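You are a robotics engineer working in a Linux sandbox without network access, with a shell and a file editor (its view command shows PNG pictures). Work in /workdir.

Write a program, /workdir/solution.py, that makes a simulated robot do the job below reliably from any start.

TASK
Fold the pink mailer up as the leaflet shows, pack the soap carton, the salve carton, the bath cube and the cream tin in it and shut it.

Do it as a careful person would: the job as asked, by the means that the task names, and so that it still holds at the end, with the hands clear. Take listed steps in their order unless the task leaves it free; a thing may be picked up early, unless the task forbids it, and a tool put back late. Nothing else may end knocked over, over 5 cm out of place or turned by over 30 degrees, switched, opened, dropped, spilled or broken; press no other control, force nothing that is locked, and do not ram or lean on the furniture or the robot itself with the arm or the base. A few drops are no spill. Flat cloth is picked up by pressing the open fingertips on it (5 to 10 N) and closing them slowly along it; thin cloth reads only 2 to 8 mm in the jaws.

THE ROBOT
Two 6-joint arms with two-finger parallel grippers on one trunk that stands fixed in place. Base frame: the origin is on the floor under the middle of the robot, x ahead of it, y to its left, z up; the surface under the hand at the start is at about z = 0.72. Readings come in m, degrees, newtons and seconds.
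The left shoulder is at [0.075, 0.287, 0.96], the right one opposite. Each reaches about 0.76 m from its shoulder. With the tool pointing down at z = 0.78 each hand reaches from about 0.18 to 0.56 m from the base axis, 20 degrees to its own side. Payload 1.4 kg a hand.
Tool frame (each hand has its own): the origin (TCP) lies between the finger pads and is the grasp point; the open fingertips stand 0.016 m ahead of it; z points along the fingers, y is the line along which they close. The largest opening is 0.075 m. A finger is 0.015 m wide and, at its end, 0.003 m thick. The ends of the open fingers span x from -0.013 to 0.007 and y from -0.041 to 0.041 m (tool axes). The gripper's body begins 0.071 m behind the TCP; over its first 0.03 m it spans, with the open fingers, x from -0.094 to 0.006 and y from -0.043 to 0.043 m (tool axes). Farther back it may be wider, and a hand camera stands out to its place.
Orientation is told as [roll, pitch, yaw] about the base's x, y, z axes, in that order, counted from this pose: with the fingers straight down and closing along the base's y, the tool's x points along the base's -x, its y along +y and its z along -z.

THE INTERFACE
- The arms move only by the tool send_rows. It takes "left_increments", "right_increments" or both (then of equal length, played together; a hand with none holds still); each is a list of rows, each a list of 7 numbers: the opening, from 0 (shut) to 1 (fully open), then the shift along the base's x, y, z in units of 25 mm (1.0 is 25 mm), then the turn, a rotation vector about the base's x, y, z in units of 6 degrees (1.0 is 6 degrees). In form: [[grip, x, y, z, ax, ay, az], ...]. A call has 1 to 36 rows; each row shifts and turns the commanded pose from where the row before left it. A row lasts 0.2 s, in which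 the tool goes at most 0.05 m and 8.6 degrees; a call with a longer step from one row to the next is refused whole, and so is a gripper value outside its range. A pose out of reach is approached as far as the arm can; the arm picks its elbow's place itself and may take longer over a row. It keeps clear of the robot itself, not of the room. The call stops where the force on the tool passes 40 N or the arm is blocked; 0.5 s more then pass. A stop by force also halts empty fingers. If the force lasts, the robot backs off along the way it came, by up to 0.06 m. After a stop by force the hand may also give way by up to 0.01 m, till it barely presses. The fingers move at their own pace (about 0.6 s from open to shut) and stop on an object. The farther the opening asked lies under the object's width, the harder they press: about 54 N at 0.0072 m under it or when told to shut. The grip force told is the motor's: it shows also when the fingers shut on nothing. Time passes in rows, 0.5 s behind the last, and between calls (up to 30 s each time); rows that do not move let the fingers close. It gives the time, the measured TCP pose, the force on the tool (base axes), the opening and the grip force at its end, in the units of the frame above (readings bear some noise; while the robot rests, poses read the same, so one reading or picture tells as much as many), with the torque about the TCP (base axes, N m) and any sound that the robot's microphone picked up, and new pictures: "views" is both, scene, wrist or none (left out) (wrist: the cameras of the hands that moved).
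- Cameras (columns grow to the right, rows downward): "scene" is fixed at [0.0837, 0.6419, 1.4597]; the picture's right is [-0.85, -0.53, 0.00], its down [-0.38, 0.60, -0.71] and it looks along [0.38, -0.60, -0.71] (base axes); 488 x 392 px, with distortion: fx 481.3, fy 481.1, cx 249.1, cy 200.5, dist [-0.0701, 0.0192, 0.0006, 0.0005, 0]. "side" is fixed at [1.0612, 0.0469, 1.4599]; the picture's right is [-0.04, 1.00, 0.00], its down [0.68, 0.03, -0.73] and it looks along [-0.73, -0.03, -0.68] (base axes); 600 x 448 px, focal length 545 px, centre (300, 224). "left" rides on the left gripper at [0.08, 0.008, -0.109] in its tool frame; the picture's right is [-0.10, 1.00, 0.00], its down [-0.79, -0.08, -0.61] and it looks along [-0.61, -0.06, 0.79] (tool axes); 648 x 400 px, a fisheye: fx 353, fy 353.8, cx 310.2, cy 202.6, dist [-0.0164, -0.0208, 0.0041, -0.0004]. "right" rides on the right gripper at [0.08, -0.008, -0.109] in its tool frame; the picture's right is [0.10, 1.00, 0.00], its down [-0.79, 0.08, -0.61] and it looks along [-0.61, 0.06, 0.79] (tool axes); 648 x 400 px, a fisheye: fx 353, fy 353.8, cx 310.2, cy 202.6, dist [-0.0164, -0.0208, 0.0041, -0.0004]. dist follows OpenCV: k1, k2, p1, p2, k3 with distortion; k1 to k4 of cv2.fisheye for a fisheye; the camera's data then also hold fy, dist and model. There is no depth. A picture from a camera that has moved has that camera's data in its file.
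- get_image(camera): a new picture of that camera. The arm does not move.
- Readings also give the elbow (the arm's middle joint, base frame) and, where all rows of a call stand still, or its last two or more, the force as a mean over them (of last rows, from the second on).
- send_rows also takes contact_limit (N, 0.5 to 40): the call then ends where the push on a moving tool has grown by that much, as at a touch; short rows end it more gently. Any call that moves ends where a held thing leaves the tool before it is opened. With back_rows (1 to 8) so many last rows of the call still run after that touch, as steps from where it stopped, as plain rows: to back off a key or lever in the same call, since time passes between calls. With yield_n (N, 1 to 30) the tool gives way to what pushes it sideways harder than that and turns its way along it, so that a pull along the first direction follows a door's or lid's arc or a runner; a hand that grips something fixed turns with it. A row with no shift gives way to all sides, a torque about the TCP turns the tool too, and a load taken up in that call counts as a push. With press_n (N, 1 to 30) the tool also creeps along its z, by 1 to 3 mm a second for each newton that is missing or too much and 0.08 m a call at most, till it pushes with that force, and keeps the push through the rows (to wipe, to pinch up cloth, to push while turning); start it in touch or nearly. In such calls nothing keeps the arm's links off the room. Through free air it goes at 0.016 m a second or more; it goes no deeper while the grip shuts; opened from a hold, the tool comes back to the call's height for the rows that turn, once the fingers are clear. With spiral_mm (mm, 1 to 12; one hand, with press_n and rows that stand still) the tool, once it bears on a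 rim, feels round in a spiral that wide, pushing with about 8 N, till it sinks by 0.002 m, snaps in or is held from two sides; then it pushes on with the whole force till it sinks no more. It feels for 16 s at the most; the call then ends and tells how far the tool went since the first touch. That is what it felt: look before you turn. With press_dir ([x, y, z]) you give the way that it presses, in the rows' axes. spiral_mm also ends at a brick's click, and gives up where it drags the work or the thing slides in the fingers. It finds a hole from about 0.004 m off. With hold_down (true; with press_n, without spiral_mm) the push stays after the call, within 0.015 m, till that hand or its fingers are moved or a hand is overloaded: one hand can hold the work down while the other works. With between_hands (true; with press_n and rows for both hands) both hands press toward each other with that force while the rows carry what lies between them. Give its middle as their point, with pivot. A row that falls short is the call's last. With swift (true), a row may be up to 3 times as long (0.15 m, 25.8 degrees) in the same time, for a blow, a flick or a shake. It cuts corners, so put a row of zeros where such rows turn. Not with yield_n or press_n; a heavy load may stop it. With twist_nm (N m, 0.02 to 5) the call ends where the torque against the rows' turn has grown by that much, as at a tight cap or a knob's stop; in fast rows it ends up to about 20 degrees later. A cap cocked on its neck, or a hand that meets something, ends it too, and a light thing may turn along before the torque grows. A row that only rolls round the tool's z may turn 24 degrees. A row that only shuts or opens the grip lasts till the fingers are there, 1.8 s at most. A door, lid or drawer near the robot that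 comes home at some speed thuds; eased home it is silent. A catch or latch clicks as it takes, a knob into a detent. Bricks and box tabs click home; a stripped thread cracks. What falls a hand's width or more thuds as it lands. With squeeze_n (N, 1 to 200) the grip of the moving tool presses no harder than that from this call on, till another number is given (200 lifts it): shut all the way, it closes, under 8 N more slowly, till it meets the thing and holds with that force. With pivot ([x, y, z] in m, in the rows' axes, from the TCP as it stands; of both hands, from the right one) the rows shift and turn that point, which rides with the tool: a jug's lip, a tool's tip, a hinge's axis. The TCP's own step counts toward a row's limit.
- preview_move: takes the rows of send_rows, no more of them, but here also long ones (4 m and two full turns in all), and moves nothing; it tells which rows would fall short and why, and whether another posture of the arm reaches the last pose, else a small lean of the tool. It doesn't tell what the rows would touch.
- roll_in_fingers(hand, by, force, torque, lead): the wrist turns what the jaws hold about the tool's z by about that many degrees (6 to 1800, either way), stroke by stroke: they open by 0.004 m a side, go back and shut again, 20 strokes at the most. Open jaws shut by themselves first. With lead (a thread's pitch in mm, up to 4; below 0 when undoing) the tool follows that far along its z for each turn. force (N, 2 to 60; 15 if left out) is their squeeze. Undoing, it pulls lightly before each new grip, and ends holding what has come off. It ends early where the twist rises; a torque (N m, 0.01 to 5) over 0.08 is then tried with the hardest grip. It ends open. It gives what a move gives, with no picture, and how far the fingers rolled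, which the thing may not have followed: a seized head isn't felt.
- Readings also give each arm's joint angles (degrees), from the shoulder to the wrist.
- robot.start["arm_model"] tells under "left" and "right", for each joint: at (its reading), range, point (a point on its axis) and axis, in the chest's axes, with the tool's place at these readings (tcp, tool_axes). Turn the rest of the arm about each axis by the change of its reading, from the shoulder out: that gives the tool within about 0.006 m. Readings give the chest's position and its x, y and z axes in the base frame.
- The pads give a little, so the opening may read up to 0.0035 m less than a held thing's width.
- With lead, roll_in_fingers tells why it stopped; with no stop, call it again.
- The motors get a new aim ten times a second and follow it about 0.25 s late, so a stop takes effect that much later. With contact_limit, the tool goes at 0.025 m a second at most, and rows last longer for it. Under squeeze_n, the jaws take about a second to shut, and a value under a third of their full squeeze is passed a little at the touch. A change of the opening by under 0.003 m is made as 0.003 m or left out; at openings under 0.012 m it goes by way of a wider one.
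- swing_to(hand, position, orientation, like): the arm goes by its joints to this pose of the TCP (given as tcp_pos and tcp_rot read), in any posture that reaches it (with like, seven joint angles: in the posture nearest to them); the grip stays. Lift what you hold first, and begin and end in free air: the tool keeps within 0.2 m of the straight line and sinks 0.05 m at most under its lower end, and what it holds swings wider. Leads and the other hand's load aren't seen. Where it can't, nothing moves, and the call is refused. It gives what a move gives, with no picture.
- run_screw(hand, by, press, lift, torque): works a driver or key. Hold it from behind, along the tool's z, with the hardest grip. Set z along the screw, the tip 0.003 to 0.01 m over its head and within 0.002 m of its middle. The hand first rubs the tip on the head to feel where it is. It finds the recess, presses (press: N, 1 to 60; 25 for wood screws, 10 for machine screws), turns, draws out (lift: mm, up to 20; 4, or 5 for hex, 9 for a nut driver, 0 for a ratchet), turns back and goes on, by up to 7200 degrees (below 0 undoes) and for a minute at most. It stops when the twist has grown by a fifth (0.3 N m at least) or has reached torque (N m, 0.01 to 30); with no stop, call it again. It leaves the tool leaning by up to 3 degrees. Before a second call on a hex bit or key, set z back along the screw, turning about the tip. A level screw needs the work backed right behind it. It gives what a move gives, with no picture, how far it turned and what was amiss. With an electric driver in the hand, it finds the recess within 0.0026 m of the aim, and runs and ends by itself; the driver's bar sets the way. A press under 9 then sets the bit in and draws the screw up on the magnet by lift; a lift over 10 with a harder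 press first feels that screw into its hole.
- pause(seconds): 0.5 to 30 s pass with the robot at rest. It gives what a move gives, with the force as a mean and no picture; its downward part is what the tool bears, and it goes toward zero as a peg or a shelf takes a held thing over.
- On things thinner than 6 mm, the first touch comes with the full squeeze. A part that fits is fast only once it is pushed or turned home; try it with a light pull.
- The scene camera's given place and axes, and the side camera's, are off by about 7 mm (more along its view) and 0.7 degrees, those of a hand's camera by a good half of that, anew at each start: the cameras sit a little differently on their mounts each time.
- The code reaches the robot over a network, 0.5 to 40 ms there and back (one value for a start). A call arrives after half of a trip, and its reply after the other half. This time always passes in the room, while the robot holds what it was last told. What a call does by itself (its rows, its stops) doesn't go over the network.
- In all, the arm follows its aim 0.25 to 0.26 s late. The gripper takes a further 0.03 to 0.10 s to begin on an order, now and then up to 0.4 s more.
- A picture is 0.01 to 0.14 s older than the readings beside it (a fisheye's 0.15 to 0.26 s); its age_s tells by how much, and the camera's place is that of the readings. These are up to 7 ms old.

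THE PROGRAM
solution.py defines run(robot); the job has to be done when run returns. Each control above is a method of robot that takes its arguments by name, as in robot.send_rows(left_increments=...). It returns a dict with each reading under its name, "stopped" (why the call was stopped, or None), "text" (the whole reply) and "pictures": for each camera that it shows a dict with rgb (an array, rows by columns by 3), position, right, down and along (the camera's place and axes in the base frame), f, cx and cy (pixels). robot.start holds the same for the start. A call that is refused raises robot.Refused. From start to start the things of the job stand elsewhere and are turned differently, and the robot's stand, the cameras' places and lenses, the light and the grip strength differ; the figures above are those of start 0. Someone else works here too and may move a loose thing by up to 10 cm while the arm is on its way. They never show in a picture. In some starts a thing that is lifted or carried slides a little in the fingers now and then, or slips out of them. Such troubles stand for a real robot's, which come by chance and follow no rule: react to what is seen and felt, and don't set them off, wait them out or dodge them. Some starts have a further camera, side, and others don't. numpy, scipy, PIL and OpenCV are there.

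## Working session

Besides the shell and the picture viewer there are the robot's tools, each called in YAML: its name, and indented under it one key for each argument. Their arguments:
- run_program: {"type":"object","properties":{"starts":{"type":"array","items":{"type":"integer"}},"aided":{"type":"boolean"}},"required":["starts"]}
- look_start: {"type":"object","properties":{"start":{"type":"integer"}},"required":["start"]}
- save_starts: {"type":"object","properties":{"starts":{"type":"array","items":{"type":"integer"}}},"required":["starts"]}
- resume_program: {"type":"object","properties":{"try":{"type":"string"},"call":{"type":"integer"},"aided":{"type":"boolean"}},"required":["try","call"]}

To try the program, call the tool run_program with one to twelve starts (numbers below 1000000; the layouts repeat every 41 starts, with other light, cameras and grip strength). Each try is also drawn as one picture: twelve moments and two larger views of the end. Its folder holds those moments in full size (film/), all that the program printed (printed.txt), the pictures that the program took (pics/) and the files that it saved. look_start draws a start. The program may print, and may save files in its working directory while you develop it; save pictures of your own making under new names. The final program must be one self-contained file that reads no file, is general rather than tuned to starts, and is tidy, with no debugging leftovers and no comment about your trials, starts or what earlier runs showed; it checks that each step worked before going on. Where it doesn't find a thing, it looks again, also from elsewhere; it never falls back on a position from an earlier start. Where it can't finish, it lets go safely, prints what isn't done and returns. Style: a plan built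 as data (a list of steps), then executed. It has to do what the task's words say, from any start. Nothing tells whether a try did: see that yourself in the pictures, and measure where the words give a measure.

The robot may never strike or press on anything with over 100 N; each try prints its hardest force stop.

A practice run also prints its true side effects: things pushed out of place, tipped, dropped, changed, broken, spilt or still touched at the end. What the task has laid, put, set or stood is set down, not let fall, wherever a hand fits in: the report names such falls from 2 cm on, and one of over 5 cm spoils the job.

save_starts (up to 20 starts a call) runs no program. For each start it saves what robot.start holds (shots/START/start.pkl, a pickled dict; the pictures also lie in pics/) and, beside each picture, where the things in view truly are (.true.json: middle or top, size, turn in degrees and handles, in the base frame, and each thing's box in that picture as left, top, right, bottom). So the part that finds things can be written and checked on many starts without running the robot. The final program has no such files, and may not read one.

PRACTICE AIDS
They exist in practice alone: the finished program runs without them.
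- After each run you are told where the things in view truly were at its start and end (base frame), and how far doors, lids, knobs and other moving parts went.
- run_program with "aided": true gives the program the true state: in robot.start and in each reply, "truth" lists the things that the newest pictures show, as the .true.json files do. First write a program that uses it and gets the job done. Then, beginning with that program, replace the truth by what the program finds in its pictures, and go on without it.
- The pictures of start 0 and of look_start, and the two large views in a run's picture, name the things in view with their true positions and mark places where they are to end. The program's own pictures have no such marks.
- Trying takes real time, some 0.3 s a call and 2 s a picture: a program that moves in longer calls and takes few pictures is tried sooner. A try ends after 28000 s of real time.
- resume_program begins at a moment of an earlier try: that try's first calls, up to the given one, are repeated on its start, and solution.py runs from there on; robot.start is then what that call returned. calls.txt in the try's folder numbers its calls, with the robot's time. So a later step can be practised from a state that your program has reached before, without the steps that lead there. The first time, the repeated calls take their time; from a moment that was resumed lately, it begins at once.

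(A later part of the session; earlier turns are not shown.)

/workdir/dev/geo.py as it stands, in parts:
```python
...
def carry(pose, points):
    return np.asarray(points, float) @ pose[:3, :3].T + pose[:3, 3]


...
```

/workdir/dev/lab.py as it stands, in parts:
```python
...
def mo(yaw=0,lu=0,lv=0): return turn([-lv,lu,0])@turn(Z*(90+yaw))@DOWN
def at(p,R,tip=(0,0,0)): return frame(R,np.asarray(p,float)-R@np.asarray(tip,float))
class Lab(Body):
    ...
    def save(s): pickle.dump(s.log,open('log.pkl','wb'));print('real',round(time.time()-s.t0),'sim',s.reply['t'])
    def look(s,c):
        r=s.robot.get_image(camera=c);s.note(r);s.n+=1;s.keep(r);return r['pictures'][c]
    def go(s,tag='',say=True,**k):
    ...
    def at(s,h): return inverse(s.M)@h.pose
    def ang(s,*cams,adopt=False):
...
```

run_program:
  starts: [37]
  aided: true

```text
start 37: the program ran to its end; ended at 81 s after 59 calls; force stops 0; side effects: parcel is still touched; picture: runs/025_start37/film.png
truly, at the start (base frame, m): pink mailer middle [0.366, -0.018, 0.721], turned -85.0 degrees; soap carton middle [0.311, 0.261, 0.73], turned -88.0 degrees; pink mailer inside top [0.37, -0.017, 0.723], turned -85.0 degrees; salve carton middle [0.319, -0.34, 0.73], turned -75.0 degrees; bath cube middle [0.396, 0.298, 0.731], turned -88.0 degrees; cream tin middle [0.391, -0.326, 0.729], turned -92.0 degrees; pink mailer left outer wall middle [0.354, 0.109, 0.721], turned to -0.0 degrees (shut 90.0, open 0.0); pink mailer left wall top middle [0.351, 0.141, 0.721], turned to 0.0 degrees (shut 90.0, open 0.0); pink mailer left front ear middle [0.274, 0.092, 0.721], turned to -0.0 degrees (shut 90.0, open 0.0); pink mailer right inner wall middle [0.384, -0.209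, 0.721], turned to 0.0 degrees (shut 90.0, open 0.0); pink mailer right wall top middle [0.381, -0.177, 0.721], turned to 0.0 degrees (shut 90.0, open 0.0); pink mailer left inner wall middle [0.348, 0.173, 0.721], turned to 0.0 degrees (shut 90.0, open 0.0); pink mailer right front ear middle [0.296, -0.144, 0.721], turned to -0.0 degrees (shut 90.0, open 0.0); pink mailer right outer wall middle [0.378, -0.145, 0.721], turned to -0.0 degrees (shut 90.0, open 0.0); pink mailer left back ear middle [0.436, 0.108, 0.721], turned to 0.0 degrees (shut 90.0, open 0.0); pink mailer front wall middle [0.284, -0.026, 0.721], turned to 0.0 degrees (shut 90.0, open 0.0)
truly, at the end (base frame, m): pink mailer middle [0.375, -0.018, 0.721], turned -85.0 degrees; soap carton middle [0.311, 0.261, 0.73], turned -88.0 degrees; pink mailer inside top [0.379, -0.018, 0.723], turned -85.0 degrees; salve carton middle [0.319, -0.34, 0.73], turned -75.0 degrees; bath cube middle [0.396, 0.298, 0.731], turned -88.0 degrees; cream tin middle [0.391, -0.326, 0.729], turned -92.0 degrees; pink mailer left outer wall middle [0.365, 0.109, 0.722], turned to 0.0 degrees (shut 90.0, open 0.0); pink mailer left front ear middle [0.284, 0.093, 0.722], turned to 0.0 degrees (shut 90.0, open 0.0); pink mailer front wall middle [0.293, -0.025, 0.722], turned to 0.0 degrees (shut 90.0, open 0.0); pink mailer left wall top middle [0.362, 0.141, 0.722], turned to 0.0 degrees (shut 90.0, open 0.0); pink mailer left back ear middle [0.447, 0.106, 0.722], turned to 0.0 degrees (shut 90.0, open 0.0); pink mailer back wall middle [0.458, -0.012, 0.721], turned to -0.0 degrees (shut 90.0, open 0.0); pink mailer left inner wall middle [0.36, 0.173, 0.722], turned to -0.0 degrees (shut 90.0, open 0.0); pink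 mailer left lid wing middle [0.531, 0.103, 0.722], turned to 0.0 degrees (shut 90.0, open 0.0); pink mailer lid middle [0.539, -0.005, 0.722], turned to 0.0 degrees (shut 90.0, open 0.0); pink mailer right outer wall middle [0.385, -0.145, 0.722], turned to 0.0 degrees (shut 90.0, open 0.0)
truly, parts that move: pink mailer left outer wall turns from 90 (shut) to 0 (open) degrees: -0 at the start, -0 to -0 on the way, 0 at the end; pink mailer left wall top turns from 90 (shut) to 0 (open) degrees: 0 at the start, 0 to 0 on the way, 0 at the end; pink mailer left front ear turns from 90 (shut) to 0 (open) degrees: -0 at the start, -0 to -0 on the way, 0 at the end; pink mailer right inner wall turns from 90 (shut) to 0 (open) degrees: 0 at the start, 0 to 0 on the way, -0 at the end; pink mailer right wall top turns from 90 (shut) to 0 (open) degrees: 0 at the start, 0 to 0.2 on the way, 0.2 at the end; pink mailer left inner wall turns from 90 (shut) to 0 (open) degrees: 0 at the start, 0 to 0 on the way, -0 at the end; pink mailer right front ear turns from 90 (shut) to 0 (open) degrees: -0 at the start, -0 to -0 on the way, 0 at the end; pink mailer right outer wall turns from 90 (shut) to 0 (open) degrees: -0 at the start, -0 to -0 on the way, 0 at the end
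1  l [-201.2   13.   197.8] off [-1.2 -2.  -2.2] F [-1.8 -5.3 -2.3] w 0.0 r [ 199.4 -113.   201.2] off [-0.6  3.   1.2] F [-0.4  2.8  1.2] w 0.0
right (190, 90) [-0.8, -0.2, -0.9] 5.0 [-0.5, -0.3, -1.2] 8.8 [-0.6, -0.9, -1.4] 16.2 [0.2, -1.2, -2.0] 26.5 
right (130, 0) [-1.5, -0.9, 2.6] 5.6 [-1.4, -0.6, 2.5] 9.1 [-1.3, -0.8, 2.3] 16.5 [-1.1, -0.8, 1.9] 26.2 
right (60, 0) [-1.3, -1.5, 2.8] 4.1 [-1.3, -1.5, 2.5] 8.4 [-0.8, -1.3, 2.3] 16.8 [-0.8, -1.5, 1.6] 25.4 
23  r [ 198.2 -114.5  200. ] off [-1.8  1.5 -0. ] F [-0.6  1.5  0.4] w 0.0
left (-60, 0) [-0.8, -1.5, 5.9] 6.6 [-1.9, -1.4, 5.0] 9.7 [-3.2, -2.5, 3.3] 17.0 [-7.0, -6.4, -0.7] 24.9 
left (-60, 0) [-0.7, -1.6, 1.2] 4.2 [-0.4, -1.7, 0.8] 8.5 [-0.4, -2.0, -0.1] 14.5 [-1.2, -2.5, -1.4] 23.1 
left (-60, 0) [-1.0, -1.7, 2.6] 4.7 [-2.0, -1.2, 1.5] 7.5 [-3.1, -1.3, 0.5] 14.8 [-5.4, -3.5, -1.9] 25.3 
left (-60, 0) [-1.7, -1.5, 1.1] 4.6 [-2.1, -1.5, 0.7] 6.6 [-2.5, -1.1, -0.1] 15.6 [-3.0, -1.7, -1.3] 24.7 
    52 at [1.1 0.9] 0 z0.721 t0 {}
53  l [-61.4  -0.4   0.8] off [-1.4 -0.4 -2.2] F [1.  1.4 6.8] w 0.0
54  l [-62.8  31.2   0.8] off [-2.8  6.2 -2.2] F [-2.6 -4.8  6. ] w 0.0
    55 at [-0.2 21.1] -2 z0.721 t0 {}
56  l [-61.1  57.4   1. ] off [-1.1  7.4 -2. ] F [-1.3 -5.   4.7] w 0.0
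    57 at [ 0.5 40.1] -4 z0.721 t0 {}
58  l [-63.3  -5.9   2. ] off [-3.3 -5.9 -1. ] F [1.3 4.5 2.7] w 0.0
    59 at [-0.3  8.1] 0 z0.721 t0 {}
real 146 sim 81.0
```

```bash
cd /workdir; cat > solution.py <<'E'
import sys; sys.path.insert(0,'/workdir/dev')
from lab import *
def run(robot):
    B=Lab(robot);L,R=B.left,B.right
    O=mo(90,0,-7);w=40;tip=(0,w/2,0)
    HO=mo(-90,-14,20)
    B.go(right=[(at([130,-116,200],O,tip),w)],left=[(at([-90,35,150],HO),0)])
    B.go('hold',left=[at([-15,35,20],HO),at([-15,35,3],HO),(None,None,[0,0,-24])],speed=15)
    def wall():
        B.look('right');return B.truth['pink mailer front wall']['now']
    e=-112
    def trial(name,O,w,tip,N,zs,u=45,down=3,gentle=False):
        f=lambda:carry(B.at(R),tip)[1:].round(1).tolist()
        B.go(right=[(None,None,[0,0,0]),(at([u,e-7,15],O,tip),w),at([u,e-3,6],O,tip),(at([u,e-3,1],O,tip),None,[0,0,-down])],say=False,speed=12);print(name,N,f(),end=' ')
        B.go(right=[(at([u,e+2,1],O,tip),None,[0,N,-down]),(None,None,[0,N,-1.5])],say=False);print(f(),end=' | ');e1=f()[0]
        for z in zs:
            B.go(right=[(at([u,e1+58-math.sqrt(58**2-z*z),z+1],O,tip),None,[0,N,0])],say=False,speed=5);print(f(),wall(),end=' ')
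            if f()[0]>e1+12: break
        if gentle:
            B.go(right=[(None,None,[0,n,0]) for n in np.linspace(N,0,4)]+[at([u,e-7,zs[-1]],O,tip)],say=False,speed=2);print('left at',wall(),end='')
        print()
    trial('pad7',mo(90,0,-7),40,(0,20,0),5,(4,),gentle=True)
    trial('pad18',mo(90,0,-18),40,(0,20,0),5,(8,12),gentle=True)
    trial('pad4',mo(90,0,-4),70,(0,35,0),8,(8,13,16,19,24),gentle=True)
    B.ang()
    B.save()
E
```

```text
(no output)
```

run_program:
  starts: [37]
  aided: true

```text
start 37: the program crashed; ended at 28 s after 18 calls; force stops 0; side effects: parcel is still touched; parcel front is still touched; picture: runs/026_start37/film.png
truly, at the start (base frame, m): pink mailer middle [0.366, -0.018, 0.721], turned -85.0 degrees; soap carton middle [0.311, 0.261, 0.73], turned -88.0 degrees; pink mailer inside top [0.37, -0.017, 0.723], turned -85.0 degrees; salve carton middle [0.319, -0.34, 0.73], turned -75.0 degrees; bath cube middle [0.396, 0.298, 0.731], turned -88.0 degrees; cream tin middle [0.391, -0.326, 0.729], turned -92.0 degrees; pink mailer left outer wall middle [0.354, 0.109, 0.721], turned to -0.0 degrees (shut 90.0, open 0.0); pink mailer left wall top middle [0.351, 0.141, 0.721], turned to 0.0 degrees (shut 90.0, open 0.0); pink mailer left front ear middle [0.274, 0.092, 0.721], turned to -0.0 degrees (shut 90.0, open 0.0); pink mailer right inner wall middle [0.384, -0.209, 0.721], turned to 0.0 degrees (shut 90.0, open 0.0); pink mailer right wall top middle [0.381, -0.177, 0.721], turned to 0.0 degrees (shut 90.0, open 0.0); pink mailer left inner wall middle [0.348, 0.173, 0.721], turned to 0.0 degrees (shut 90.0, open 0.0); pink mailer right front ear middle [0.296, -0.144, 0.721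], turned to -0.0 degrees (shut 90.0, open 0.0); pink mailer right outer wall middle [0.378, -0.145, 0.721], turned to -0.0 degrees (shut 90.0, open 0.0); pink mailer left back ear middle [0.436, 0.108, 0.721], turned to 0.0 degrees (shut 90.0, open 0.0); pink mailer front wall middle [0.284, -0.026, 0.721], turned to 0.0 degrees (shut 90.0, open 0.0)
truly, at the end (base frame, m): pink mailer middle [0.369, -0.018, 0.721], turned -84.0 degrees; soap carton middle [0.311, 0.261, 0.73], turned -88.0 degrees; pink mailer inside top [0.373, -0.017, 0.723], turned -84.0 degrees; salve carton middle [0.319, -0.34, 0.73], turned -75.0 degrees; bath cube middle [0.396, 0.298, 0.731], turned -88.0 degrees; cream tin middle [0.391, -0.326, 0.729], turned -92.0 degrees; pink mailer front wall middle [0.287, -0.027, 0.722], turned to 0.1 degrees (shut 90.0, open 0.0); pink mailer back wall middle [0.452, -0.009, 0.722], turned to 0.0 degrees (shut 90.0, open 0.0); pink mailer right front ear middle [0.301, -0.145, 0.722], turned to 0.0 degrees (shut 90.0, open 0.0); pink mailer left back ear middle [0.437, 0.109, 0.722], turned to 0.0 degrees (shut 90.0, open 0.0); pink mailer left outer wall middle [0.355, 0.109, 0.722], turned to 0.1 degrees (shut 90.0, open 0.0); pink mailer right outer wall middle [0.383, -0.145, 0.722], turned to 0.0 degrees (shut 90.0, open 0.0); pink mailer lid middle [0.532, 0.0, 0.722], turned to -0.0 degrees (shut 90.0, open 0.0); pink mailer right wall top middle [0.386, -0.177, 0.722], turned to -0.0 degrees (shut 90.0, open 0.0); pink mailer left wall top middle [0.351, 0.141, 0.722], turned to 0.0 degrees (shut 90.0, open 0.0); pink mailer right back ear middle [0.463, -0.127, 0.722], turned to 0.0 degrees (shut 90.0, open 0.0)
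truly, parts that move: pink mailer left outer wall turns from 90 (shut) to 0 (open) degrees: -0 at the start, -0 to 0.1 on the way, 0.1 at the end; pink mailer left wall top turns from 90 (shut) to 0 (open) degrees: 0 at the start, 0 to 0 on the way, 0 at the end; pink mailer left front ear turns from 90 (shut) to 0 (open) degrees: -0 at the start, -0 to -0 on the way, 0 at the end; pink mailer right inner wall turns from 90 (shut) to 0 (open) degrees: 0 at the start, 0 to 0 on the way, 0 at the end; pink mailer right wall top turns from 90 (shut) to 0 (open) degrees: 0 at the start, 0 to 0 on the way, -0 at the end; pink mailer left inner wall turns from 90 (shut) to 0 (open) degrees: 0 at the start, 0 to 0 on the way, 0 at the end; pink mailer right front ear turns from 90 (shut) to 0 (open) degrees: -0 at the start, -0 to -0 on the way, 0 at the end; pink mailer right outer wall turns from 90 (shut) to 0 (open) degrees: -0 at the start, -0 to -0 on the way, 0 at the end
1  l [-90.6  34.  148.7] off [-0.6 -1.  -1.3] F [-2.2 -4.2 -1.5] w 0.0 r [129.8 -95.9 203.7] off [-0.2  0.3  1.2] F [-1.1  3.5  1.6] w 40.0
2 hold l [-17.3  33.8  -1.2] off [-2.3 -1.2 -4.2] F [ 1.7  1.2 26.4] w 0.0
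pad7 5 [-117.9, 1.1] [-109.0, 1.4] | [-108.6, 2.8] 1.2 left at 1.2
pad18 5 [-118.4, 1.7] [-108.1, 2.1] | [-107.4, 7.1] 4.9 [-107.0, 10.4] 8.0 left at 0.2
pad4 8 [-118.4, 0.9] TROUBLE a move was stopped: None
real 60 sim 28.4
Traceback (most recent call last):
  File "solution.py", line 24, in run
    trial('pad4',mo(90,0,-4),70,(0,35,0),8,(8,13,16,19,24),gentle=True)
    ~~~~~^^^^^^^^^^^^^^^^^^^^^^^^^^^^^^^^^^^^^^^^^^^^^^^^^^^^^^^^^^^^^^
  File "solution.py", line 15, in trial
    B.go(right=[(at([u,e+2,1],O,tip),None,[0,N,-down]),(None,None,[0,N,-1.5])],say=False);print(f(),end=' | ');e1=f()[0]
    ~~~~^^^^^^^^^^^^^^^^^^^^^^^^^^^^^^^^^^^^^^^^^^^^^^^^^^^^^^^^^^^^^^^^^^^^^^^^^^^^^^^^^
  File "/workdir/dev/lab.py", line 35, in go
    try: r=s.move(paths,**k)
           ~~~~~~^^^^^^^^^^^
  File "/workdir/dev/body.py", line 187, in move
    raise Trouble(f'a move was stopped: {reply["stopped"]}')
body.Trouble: a move was stopped: None
```

```bash
cd /workdir; ls; ls dev runs; wc -l dev/*.py; cat solution.py
```

```text
dev
pics
runs
shots
solution.py
start0
dev:
__pycache__
body.py
cal.pkl
cal0.py
cal1.py
cam.py
fit0.py
geo.py
kin.py
lab.py
ls.py
model.py
mont.py
off.py
parts.py
rig.py

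runs:
003_start4
004_start36
004_start37
005_start37
006_start37
007_start37
008_start37
009_start37
010_start37
011_start37
012_start37
013_start37
014_start37
015_start37
016_start37
017_start37
018_start37
019_start37
020_start37
021_start37
022_start37
023_start37
024_start37
025_start37
026_start37
  193 dev/body.py
   38 dev/cal0.py
   24 dev/cal1.py
   31 dev/cam.py
   68 dev/fit0.py
  102 dev/geo.py
   66 dev/kin.py
   49 dev/lab.py
   11 dev/ls.py
   79 dev/model.py
   16 dev/mont.py
   26 dev/off.py
   17 dev/parts.py
  108 dev/rig.py
  828 total
import sys; sys.path.insert(0,'/workdir/dev')
from lab import *
def run(robot):
    B=Lab(robot);L,R=B.left,B.right
    O=mo(90,0,-7);w=40;tip=(0,w/2,0)
    HO=mo(-90,-14,20)
    B.go(right=[(at([130,-116,200],O,tip),w)],left=[(at([-90,35,150],HO),0)])
    B.go('hold',left=[at([-15,35,20],HO),at([-15,35,3],HO),(None,None,[0,0,-24])],speed=15)
    def wall():
        B.look('right');return B.truth['pink mailer front wall']['now']
    e=-112
    def trial(name,O,w,tip,N,zs,u=45,down=3,gentle=False):
        f=lambda:carry(B.at(R),tip)[1:].round(1).tolist()
        B.go(right=[(None,None,[0,0,0]),(at([u,e-7,15],O,tip),w),at([u,e-3,6],O,tip),(at([u,e-3,1],O,tip),None,[0,0,-down])],say=False,speed=12);print(name,N,f(),end=' ')
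        B.go(right=[(at([u,e+2,1],O,tip),None,[0,N,-down]),(None,None,[0,N,-1.5])],say=False);print(f(),end=' | ');e1=f()[0]
        for z in zs:
            B.go(right=[(at([u,e1+58-math.sqrt(58**2-z*z),z+1],O,tip),None,[0,N,0])],say=False,speed=5);print(f(),wall(),end=' ')
            if f()[0]>e1+12: break
        if gentle:
            B.go(right=[(None,None,[0,n,0]) for n in np.linspace(N,0,4)]+[at([u,e-7,zs[-1]],O,tip)],say=False,speed=2);print('left at',wall(),end='')
        print()
    trial('pad7',mo(90,0,-7),40,(0,20,0),5,(4,),gentle=True)
    trial('pad18',mo(90,0,-18),40,(0,20,0),5,(8,12),gentle=True)
    trial('pad4',mo(90,0,-4),70,(0,35,0),8,(8,13,16,19,24),gentle=True)
    B.ang()
    B.save()
```

```bash
cd /workdir/dev; cat geo.py model.py kin.py
```

```text
import math
import cv2
import numpy as np
from scipy.spatial.transform import Rotation

# ---------------------------------------------------------------- geometry
# Lengths are in millimetres and angles in degrees throughout.

DOWN = np.diag([-1.0, 1.0, -1.0])
X, Y, Z = np.eye(3)


def unit(v):
    v = np.asarray(v, float)
    return v / (np.linalg.norm(v, axis=-1, keepdims=True) + 1e-12)


def turn(vector):
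    """Rotation matrix of a rotation vector."""
    return cv2.Rodrigues(np.radians(np.asarray(vector, float)))[0]


def turn_of(matrix):
    return Rotation.from_matrix(matrix).as_rotvec(degrees=True)


def frame(rotation=np.eye(3), origin=(0, 0, 0)):
    pose = np.eye(4)
    pose[:3, :3], pose[:3, 3] = rotation, origin
    return pose


def inverse(pose):
    return frame(pose[:3, :3].T, -pose[:3, :3].T @ pose[:3, 3])


def carry(pose, points):
    return np.asarray(points, float) @ pose[:3, :3].T + pose[:3, 3]


def about(point, vector):
    """The rigid motion that turns about an axis through a point."""
    rotation, point = turn(vector), np.asarray(point, float)
    return frame(rotation, point - rotation @ point)


def nudge(six):
    return frame(turn(six[3:6]), six[:3])


def blend(a, b, share):
    rotation = turn(share * turn_of(b[:3, :3] @ a[:3, :3].T)) @ a[:3, :3]
    return frame(rotation, a[:3, 3] + share * (b[:3, 3] - a[:3, 3]))


def wrap(angle, period=360.0):
    return (angle + period / 2) % period - period / 2


def camera_pose(picture):
    u, _, vt = np.linalg.svd(np.array([picture['right'], picture['down'], picture['along']], float).T)
    return frame(u @ vt, 1000 * np.asarray(picture['position'], float))


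def project(picture, pose, points):
    """Pixels of points for a camera at that pose; NaN where they cannot be seen."""
    p = (np.asarray(points, float) - pose[:3, 3]) @ pose[:3, :3]
    k = picture.get('dist')
    radius = np.hypot(p[..., 0], p[..., 1]) + 1e-9
    angle = np.arctan2(radius, p[..., 2])
    if picture.get('model') == 'fisheye':
        a = np.minimum(angle, 1.45)
        s = a * a
        scale = a * (1 + s * (k[0] + s * (k[1] + s * (k[2] + s * k[3])))) / radius
        x, y = p[..., 0] * scale, p[..., 1] * scale
    else:
        scale = np.tan(np.minimum(angle, 0.95)) / radius
        x, y = p[..., 0] * scale, p[..., 1] * scale
        if k is not None:
            s = x * x + y * y
            gain = 1 + s * (k[0] + s * (k[1] + s * k[4]))
            x, y = (x * gain + 2 * k[2] * x * y + k[3] * (s + 2 * x * x),
                    y * gain + k[2] * (s + 2 * y * y) + 2 * k[3] * x * y)
    return np.stack([picture['f'] * x + picture['cx'], picture.get('fy', picture['f']) * y + picture['cy']], -1)


def rays(picture, pose, pixels):
    """Directions of the lines of sight through pixels."""
    pixels = np.asarray(pixels, float).reshape(-1, 1, 2)
    lens = np.array([[picture['f'], 0, picture['cx']], [0, picture.get('fy', picture['f']), picture['cy']], [0, 0, 1]])
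    k = picture.get('dist')
    if picture.get('model') == 'fisheye':
        flat = cv2.fisheye.undistortPoints(pixels, lens, np.asarray(k, float))
    else:
        flat = cv2.undistortPoints(pixels, lens, None if k is None else np.asarray(k, float))
    flat = flat.reshape(-1, 2)
    return unit(np.c_[flat, np.ones(len(flat))]) @ pose[:3, :3].T


def sample(image, pixels, border=0):
    pixels = np.asarray(pixels, np.float32)
    return cv2.remap(image, pixels[..., 0], pixels[..., 1], cv2.INTER_LINEAR, borderValue=border)
from geo import *

# ---------------------------------------------------------------- the mailer
# Its frame: the origin is on the table under the middle of the bottom, x points
# to its right side, y to its back, z up.

CARD = 2.7


def mirrored(half):
    return half + [(-x, y) for x, y in reversed(half) if x]


def arc(x, y, radius, begin, end, count=5):
    return [(x + radius * math.cos(a), y + radius * math.sin(a)) for a in np.radians(np.linspace(begin, end, count))]


def die_cut():
    """Panels as name: (parent, point of the crease, its axis, outline in the flat blank)."""
    panels = {
        'bottom': (None, (0, 0), Z, mirrored([(98.3, -54), (98.3, 54)])),
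        'front': ('bottom', (0, -54), -X, mirrored(arc(0, -112, 11, 90, 0) + [(95, -112), (95, -54)])),
        'back': ('bottom', (0, 54), X, mirrored([(95, 54), (95, 111.7)])),
        'lid': ('back', (0, 111.7), X, mirrored([(87, 111.7), (87, 216.2)])),
        'tuck': ('lid', (0, 216.2), X, mirrored([(82, 216.2)] + arc(64, 249.3, 18, 0, 90))),
    }
    ear = [(95, 57), (145, 57), (145, 96), (120, 110), (95, 110)]
    wing = [(87, 115), (103, 119), (118, 131), (130, 147.5), (136, 161), (136, 192), (87, 211)]
    inner = [(163, 51), (219.7, 50), (219.7, 39), (222.3, 37), (222.3, 20), (219.7, 18)]
    inner += [(x, -y) for x, y in reversed(inner)]
    for side, s in (('R', 1), ('L', -1)):
        def own(points, sy=1):
            return [(s * x, sy * y) for x, y in points]
        panels.update({
            'front ear' + side: ('front', (s * 95, 0), -s * Y, own(ear, -1)),
            'back ear' + side: ('back', (s * 95, 0), -s * Y, own(ear)),
            'outer' + side: ('bottom', (s * 98.3, 0), -s * Y, own([(98.3, -55.3), (156.3, -55.3), (156.3, 55.3), (98.3, 55.3)])),
            'top' + side: ('outer' + side, (s * 156.3, 0), -s * Y, own([(156.3, -51), (163, -51), (163, 51), (156.3, 51)])),
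            'inner' + side: ('top' + side, (s * 163, 0), -s * Y, own(inner)),
            'wing' + side: ('lid', (s * 87, 0), -s * Y, own(wing)),
        })
    return panels


PANELS = die_cut()
NAMES = list(PANELS)


def panel_poses(angles):
    """The motion of each panel out of the flat blank, in the mailer's frame."""
    poses = {'bottom': np.eye(4)}
    for name, (parent, point, axis, _) in PANELS.items():
        if parent:
            poses[name] = poses[parent] @ about((*point, CARD / 2), axis * angles.get(name, 0.0))
    return poses


def rims(step=5.0):
    """Points along the rims of both faces of each panel: place, direction, panel, and the faces' loops."""
    places, directions, owners, loops = [], [], [], []
    for index, (_, _, _, outline) in enumerate(PANELS.values()):
        corners = np.array(outline, float)
        ring, along = [], []
        for a, b in zip(corners, np.roll(corners, -1, 0)):
            count = max(1, round(np.linalg.norm(b - a) / step))
            for share in (np.arange(count) + 0.5) / count:
                ring.append(a + share * (b - a))
                along.append(unit(b - a))
        for height in (0.0, CARD):
            places += [(*p, height) for p in ring]
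            directions += [(*d, 0.0) for d in along]
            owners += [index] * len(ring)
        dense = np.concatenate([np.linspace(a, b, max(1, round(np.linalg.norm(b - a) / 12)), endpoint=False)
                                for a, b in zip(corners, np.roll(corners, -1, 0))])
        loops += [(index, np.c_[dense, np.full(len(dense), height)]) for height in (0.0, CARD / 2, CARD)]
    return np.array(places), np.array(directions), np.array(owners), loops


RIM, RIM_ALONG, RIM_OWNER, FACES = rims()
from geo import *

# ---------------------------------------------------------------- the arms


class Arm:
    """Kinematics of one arm, from the model that the robot gives."""

    def __init__(self, model, chest):
        moving = [i for i, (low, high) in enumerate(model['range']) if high > low]
        self.moving = moving
        self.limits = np.array(model['range'], float)[moving]
        self.axes = unit(np.array(model['axis'], float)[moving])
        self.points = 1000 * (np.array(model['point'], float)[moving] + chest)
        self.home = np.array(model['at'], float)[moving]
        u, _, vt = np.linalg.svd(np.array(model['tool_axes'], float).T)
        self.tool = frame(u @ vt, 1000 * (np.array(model['tcp'], float) + chest))
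        base, shoulder, elbow, wrist, yoke, flange = self.points
        centre = flange + self.axes[5] * ((yoke - flange) @ self.axes[5])
        self.centre = carry(inverse(self.tool), centre)
        self.lengths = [np.linalg.norm(b - a) for a, b in ((shoulder, elbow), (elbow, wrist), (wrist, centre))]
        self.offset = np.linalg.norm((shoulder - base)[:2])
        self.zero = np.zeros(6)
        self.zero = self.home - self.joints(self.tool)

    def chain(self, joints):
        """The tool's pose, and each joint's point and axis."""
        motion, points, axes = np.eye(4), [], []
        for point, axis, angle in zip(self.points, self.axes, joints - self.home):
            points.append(carry(motion, point))
            axes.append(motion[:3, :3] @ axis)
            motion = motion @ about(point, axis * angle)
        return motion @ self.tool, np.array(points), np.array(axes)

    def joints(self, pose):
        """Joint angles for a tool pose; None where the arm is too short."""
        upper, fore, link = self.lengths
        centre = carry(pose, self.centre) - [*self.points[0, :2], self.points[1, 2]]
        heading = math.atan2(centre[1], centre[0])
        out = np.array([math.cos(heading), math.sin(heading), 0.0])
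        across = np.array([-out[1], out[0], 0.0])
        along = pose[:3, 2]
        pitch = math.atan2(along @ out, along[2]) % (2 * math.pi)
        r = centre @ out - self.offset - link * math.sin(pitch)
        h = centre[2] - link * math.cos(pitch)
        cosine = (r * r + h * h - upper ** 2 - fore ** 2) / (2 * upper * fore)
        if abs(cosine) > 1:
            return None
        bend = math.acos(cosine)
        lift = math.atan2(r, h) - math.atan2(fore * math.sin(bend), upper + fore * math.cos(bend))
        hinge = out * math.cos(pitch) - Z * math.sin(pitch)
        side = self.axes[0, 2]
        angles = [side * heading, lift, bend, pitch - lift - bend, -side * math.asin(along @ across),
                  side * math.atan2(-pose[:3, 1] @ hinge, pose[:3, 0] @ hinge)]
        return np.degrees(angles) + self.zero

    def margin(self, joints):
        """How many degrees the joints keep from their limits, and the elbow from being straight."""
        if joints is None:
            return -90.0
        return min(*(joints - self.limits[:, 0]), *(self.limits[:, 1] - joints), joints[2] - self.zero[2] - 8)


def tool_pose(reading, hand):
    rotation = Rotation.from_euler('xyz', reading[hand + '_tcp_rot'], degrees=True).as_matrix()
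    return frame(rotation @ DOWN, 1000 * np.array(reading[hand + '_tcp_pos']))
```

```bash
cd /workdir/dev; cat body.py lab.py off.py
```

```text
from kin import *
import functools
from scipy.spatial.distance import cdist

# ---------------------------------------------------------------- moving the hands
# Poses are those of the point between the fingers' ends, with the tool's axes, in
# the world: the base's frame, raised to the table.

HANDS = ('left', 'right')
TABLE = frame(origin=(0, 0, 720))
TIPS = frame(origin=(0, 0, 15.5))
OPEN = 75.0
STIFFNESS = np.array([78.0, 78.0, 78.0, 10.0, 10.0, 10.0])
FRICTION = np.array([0.25, 0.76, 0.28, 0.15, 0.34, 0.35])


FINGER = np.array([(0, -6, 6, 2.5), (15, -19, 7, 5), (35, -37, 8, 10), (50, -53, 9, 17), (63, -84, 10, 28)], float)


class Trouble(Exception):
    """A step did not go as planned."""


def block(*spans, step=14.0):
    """Points on the faces of a box."""
    axes = [np.linspace(a, b, math.ceil((b - a) / step) + 1) for a, b in spans]
    grid = np.stack(np.meshgrid(*axes), -1).reshape(-1, 3)
    return grid[np.any([(grid[:, i] == a) | (grid[:, i] == b) for i, (a, b) in enumerate(spans)], 0)]


def finger_points(opening):
    points = []
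    for depth in (0, 7, 15, 25, 35, 43, 50, 57, 63):
        low, high, thick = (np.interp(depth, FINGER[:, 0], FINGER[:, i]) for i in (1, 2, 3))
        for x in np.linspace(low, high, 3 + depth // 15):
            points += [(x, s * (opening / 2 + y), -depth) for s in (1, -1) for y in (0, thick)]
    return np.array(points)


@functools.lru_cache(maxsize=None)
def hand_shape(opening, side):
    """Balls (x, y, z, radius) that stand for the gripper, in the frame of its tips."""
    wide = max(30 + opening / 2, 66 - opening / 2)
    points = np.concatenate([finger_points(opening), block((-94, 10), (-wide, wide), (-88, -68), step=20),
                             block((-94, 6), (-43, 43), (-102, -88), step=20)])
    balls = [(-44, 0, -depth, 31) for depth in (120, 140, 160, 185)] + [(-80, 0, -112, 18), (86, -8 * side, -138, 19)]
    balls += [(x, -8 * side, -138, 7) for x in range(-10, 70, 10)]
    return np.concatenate([np.c_[points, np.zeros(len(points))], balls])


def gap(first, second):
    return (cdist(first[:, :3], second[:, :3]) - first[:, 3:] - second[:, 3]).min()


class Hand:
    """One arm with what is known of its errors, and what it was last told."""

    def __init__(self, name, start):
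        self.name = name
        self.side = 1 if name == 'right' else -1
        self.arm = Arm(start['arm_model'][name], np.array(start['chest position']))
        self.friction = FRICTION.copy()
        self.way = np.zeros(6)
        self.force = np.zeros(3)
        self.set_errors(np.zeros(18))
        self.read(start)
        self.aim = tool_pose(start, name)
        self.goal, self.opening = self.pose, min(OPEN, self.width)
        self.wanted = self.joints

    def set_errors(self, errors):
        """Offsets of the joints, of the camera on the hand and of the arm's foot: six numbers each."""
        self.errors = errors
        self.offsets = errors[:6] * [0, 1, 1, 1, 1, 1]
        foot = frame(origin=self.arm.points[0])
        self.base = inverse(TABLE) @ foot @ nudge(errors[12:]) @ inverse(foot)

    def read(self, reply):
        self.joints = self.arm.joints(tool_pose(reply, self.name))
        self.width = 1000 * reply[self.name + '_grip_width']
        self.felt = np.array(reply[self.name + '_contact_force'])

    def pose_at(self, joints):
        return self.base @ self.arm.chain(joints + self.offsets)[0] @ TIPS

    @property
    def pose(self):
        return self.pose_at(self.joints)

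    def joints_for(self, pose):
        joints = self.arm.joints(inverse(self.base) @ pose @ inverse(TIPS))
        return None if joints is None else joints - self.offsets

    def margin(self, pose):
        return self.arm.margin(self.joints_for(pose))

    def shape(self, pose, opening):
        """Balls that stand for the hand and its arm, in the world."""
        hand = hand_shape(2 * round(float(opening) / 2), self.side)
        tool, points, axes = self.arm.chain(self.joints_for(pose) + self.offsets)
        _, shoulder, elbow, wrist, yoke, _ = carry(self.base, points)
        centre = carry(self.base @ tool, self.arm.centre)
        links = [np.c_[np.linspace(shoulder, elbow, 8), np.full(8, 36)], np.c_[np.linspace(elbow, wrist, 9), np.full(9, 36)],
                 [(*wrist, 45), (*(centre + 65 * unit(yoke - centre)), 37), (*(wrist + centre) / 2, 36)]]
        return np.concatenate([np.c_[carry(pose, hand[:, :3]), hand[:, 3]], *links])

    def levers(self, joints):
        """The joints' torques for a unit push of the tips along each of the world's axes."""
        tool, points, axes = self.arm.chain(joints)
        return np.cross(axes, (tool @ TIPS)[:3, 3] - points) / 1000

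    def rows_to(self, pose, opening, force):
        """Rows that bring the tips to a pose and push there, led ahead by the joints' friction and give."""
        joints = self.joints_for(pose)
        self.way = np.clip(self.way + (joints - self.wanted) / 0.03, -1, 1)
        lead = self.friction * self.way + np.degrees(self.levers(joints) @ force / STIFFNESS)
        aim = self.arm.chain(joints + lead)[0]
        step = np.r_[(aim - self.aim)[:3, 3] / 25, turn_of(aim[:3, :3] @ self.aim[:3, :3].T) / 6]
        self.aim, self.wanted, self.goal, self.opening, self.force = aim, joints, pose, opening, force
        return [min(1.0, max(0.0, opening / OPEN)), *step]


class Body:
    """Both hands."""

    def __init__(self, robot):
        self.robot = robot
        self.hands = {name: Hand(name, robot.start) for name in HANDS}
        self.left, self.right = self.hands.values()
        self.reply = robot.start

    def lay_out(self, paths, speed):
        """Cuts paths of (pose, opening, force) into steps of one row, the same number for each hand."""
        steps = {hand: [(hand.goal, hand.opening, hand.force)] for hand in paths}
        for index in range(max(map(len, paths.values()))):
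            legs, count = {}, 1
            for hand, path in paths.items():
                begin = steps[hand][-1]
                point = path[index] if index < len(path) else begin
                point = point if isinstance(point, tuple) else (point,)
                end = tuple(old if new is None else np.asarray(new, float)
                            for old, new in zip(begin, point + (None, None)))
                far = np.linalg.norm((end[0] - begin[0])[:3, 3]) / speed
                round_ = np.linalg.norm(turn_of(end[0][:3, :3] @ begin[0][:3, :3].T)) / 5.0
                count = max(count, math.ceil(max(far, round_, np.linalg.norm(end[2] - begin[2]) / 4)))
                legs[hand] = begin, end
            for hand, (begin, end) in legs.items():
                for share in np.arange(1, count + 1) / count:
                    steps[hand].append((blend(begin[0], end[0], share), begin[1] + share * (end[1] - begin[1]),
                                        begin[2] + share * (end[2] - begin[2])))
        return {hand: list_[1:] for hand, list_ in steps.items()}

    def check(self, steps):
        """Raises where a hand would not reach, or the arms would meet."""
        for hand, list_ in steps.items():
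            for pose, _, _ in list_:
                if hand.margin(pose) < 1:
                    raise Trouble(f'the {hand.name} hand cannot reach {pose[:3, 3].round()}')
        shapes = {hand: hand.shape(hand.goal, hand.opening) for hand in self.hands.values()}
        least = min(8.0, gap(*shapes.values()) - 1)
        for index in range(len(next(iter(steps.values())))):
            shapes.update({hand: hand.shape(*list_[index][:2]) for hand, list_ in steps.items()})
            if gap(*shapes.values()) < least:
                raise Trouble('the arms would meet')

    def move(self, paths, speed=30.0, wait=0, views='none', **options):
        steps = self.lay_out(paths, speed)
        self.check(steps)
        rows = {hand: [] for hand in steps}
        for index in range(len(next(iter(steps.values())))):
            new = {hand: hand.rows_to(*list_[index]) for hand, list_ in steps.items()}
            parts = math.ceil(max(max(np.linalg.norm(row[1:4]) / 1.95, np.linalg.norm(row[4:]) / 1.4, 1e-9)
                                  for row in new.values()))
            for hand, row in new.items():
                rows[hand] += [[float(row[0]), *(float(v) / parts for v in row[1:])]] * parts
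        for list_ in rows.values():
            list_ += [[list_[-1][0], 0, 0, 0, 0, 0, 0]] * wait
        total = len(next(iter(rows.values())))
        for first in range(0, total, 36):
            calls = {hand.name + '_increments': list_[first:first + 36] for hand, list_ in rows.items()}
            reply = self.robot.send_rows(views=views if first + 36 >= total else 'none', **calls, **options)
            self.take(reply)
            if reply['stopped'] or any('out of reach' in key for key in reply):
                for hand in rows:
                    hand.aim, hand.goal, hand.wanted = tool_pose(reply, hand.name), hand.pose, hand.joints
                    hand.force = np.zeros(3)
                raise Trouble(f'a move was stopped: {reply["stopped"]}')
        return reply

    def take(self, reply):
        self.reply = reply
        for hand in self.hands.values():
            hand.read(reply)
# development harness round Body
from body import *
from model import *
import pickle,time,copy
np.set_printoptions(precision=1,suppress=True,linewidth=170)
def mo(yaw=0,lu=0,lv=0): return turn([-lv,lu,0])@turn(Z*(90+yaw))@DOWN
def at(p,R,tip=(0,0,0)): return frame(R,np.asarray(p,float)-R@np.asarray(tip,float))
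class Lab(Body):
    def __init__(s,robot,start='37',resume=None):
        s.log=[];s.truth={};s.n=0;s.t0=time.time()
        if resume:
            s.log=pickle.load(open(f'/workdir/runs/{resume[0]}/log.pkl','rb'))[:resume[1]+1];s.n=resume[1]
            s.robot=robot;s.hands=copy.deepcopy(s.log[-1]['hands']);s.M=s.log[-1]['M'];s.left,s.right=s.hands.values();s.reply=robot.start
            return
        Body.__init__(s,robot);c=pickle.load(open('/workdir/dev/cal.pkl','rb'))
        for n,h in s.hands.items(): h.set_errors(c[start,n]);h.goal=h.pose
        s.note(robot.start);s.M=s.where();s.keep(robot.start)
    def note(s,r):
        for t in r.get('truth',[]) or []: s.truth[t['name']]=t
    def where(s):
        m=s.truth['pink mailer'];return frame(turn(Z*m['yaw']),[m['centre'][0]*1000,m['centre'][1]*1000,0])
    def keep(s,r): s.log.append(dict(r,hands=copy.deepcopy(s.hands),M=s.M))
    def take(s,r): Body.take(s,r);s.n+=1;s.note(r);s.keep(r)
    def save(s): pickle.dump(s.log,open('log.pkl','wb'));print('real',round(time.time()-s.t0),'sim',s.reply['t'])
    def look(s,c):
        r=s.robot.get_image(camera=c);s.note(r);s.n+=1;s.keep(r);return r['pictures'][c]
    def go(s,tag='',say=True,**k):
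        paths={}
        for n in HANDS:
            if n in k:
                paths[s.hands[n]]=[]
                for w in k.pop(n):
                    w=(w if isinstance(w,tuple) else (w,))+(None,None)
                    paths[s.hands[n]].append((None if w[0] is None else s.M@w[0],w[1],None if w[2] is None else s.M[:3,:3]@np.array(w[2],float)))
        try: r=s.move(paths,**k)
        except Trouble as e:
            print('TROUBLE',e);s.save();raise
        R=s.M[:3,:3].T
        if say: print(s.n,tag,*[f"{h.name[0]} {s.at(h)[:3,3]} off {R@(h.pose-h.goal)[:3,3]} F {R@h.felt} w {h.width:.1f}" for h in paths],*[f'{x}: {r[x]}' for x in r if 'sound' in x or 'heard' in x])
        return r
    def at(s,h): return inverse(s.M)@h.pose
    def ang(s,*cams,adopt=False):
        s.truth={}
        for c in cams or ('side',): s.look(c)
        m=s.truth.get('pink mailer');o=''
        if m:
            D=inverse(s.M)@s.where();o=f"at {D[:2,3]} {turn_of(D[:3,:3])[2]:.0f} z{m['centre'][2]} t{m['tilt']}"
            if adopt: s.M=s.where();s.log[-1]['M']=s.M
        print('   ',s.n,o,{k[12:].replace('right ','R').replace('left ','L').replace(' wall',''):t['now'] for k,t in s.truth.items() if 'now' in t and abs(t['now'])>=1})
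# offline design helpers
from lab import *
_d=pickle.load(open('/workdir/shots/37/start.pkl','rb'))
L,R=Hand('left',_d),Hand('right',_d)
def std(x=380,y=0,yaw=-90): return frame(turn(Z*yaw),[x,y,0])
def panel_gaps(balls,ang,skip=()):
    """balls in the mailer frame -> least distance to each panel"""
    P=panel_poses(ang);o={}
    for n,(_,_,_,ol) in PANELS.items():
        if n in skip: continue
        q=carry(inverse(P[n]),balls[:,:3]);a=np.array(ol,float);b=np.roll(a,-1,0);e=b-a
        t=np.clip(((q[:,None,:2]-a)*e).sum(-1)/((e*e).sum(-1)+1e-9),0,1);d=np.linalg.norm(q[:,None,:2]-a-t[...,None]*e,axis=-1).min(1)
        ins=(((a[:,1]>q[:,1:2])!=(b[:,1]>q[:,1:2]))&(q[:,:1]<a[:,0]+(q[:,1:2]-a[:,1])*e[:,0]/(e[:,1]+1e-12))).sum(1)%2==1
        o[n]=(np.hypot(np.where(ins,0,d),q[:,2]-1.5)-1.5-balls[:,3]).min()
    return o
def report(M,ang,near=12,**hs):
    sh={};out=[]
    for n,(T,w) in hs.items():
        h={'left':L,'right':R}[n];m=h.margin(M@T)
        if m<-50: out.append(f'{n[0]} unreachable');continue
        s=h.shape(M@T,w);sh[n]=s;b=np.c_[carry(inverse(M),s[:,:3]),s[:,3]]
        body=np.r_[s[:-20],s[-7:]]
        bar=np.linalg.norm(np.maximum(np.maximum(np.array([-200,-450,120])-body[:,:3],body[:,:3]-[110,450,180]),0),axis=1)-body[:,3]
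        out.append(f"{n[0]} m{m:.0f} z{(s[:,2]-s[:,3])[40:].min():.0f} bar{bar.min():.0f} "+' '.join(f'{p}:{g:.0f}' for p,g in panel_gaps(b,ang).items() if g<near))
    if len(sh)==2: out.append(f'hands {gap(*sh.values()):.0f}')
    return ' | '.join(out)
```

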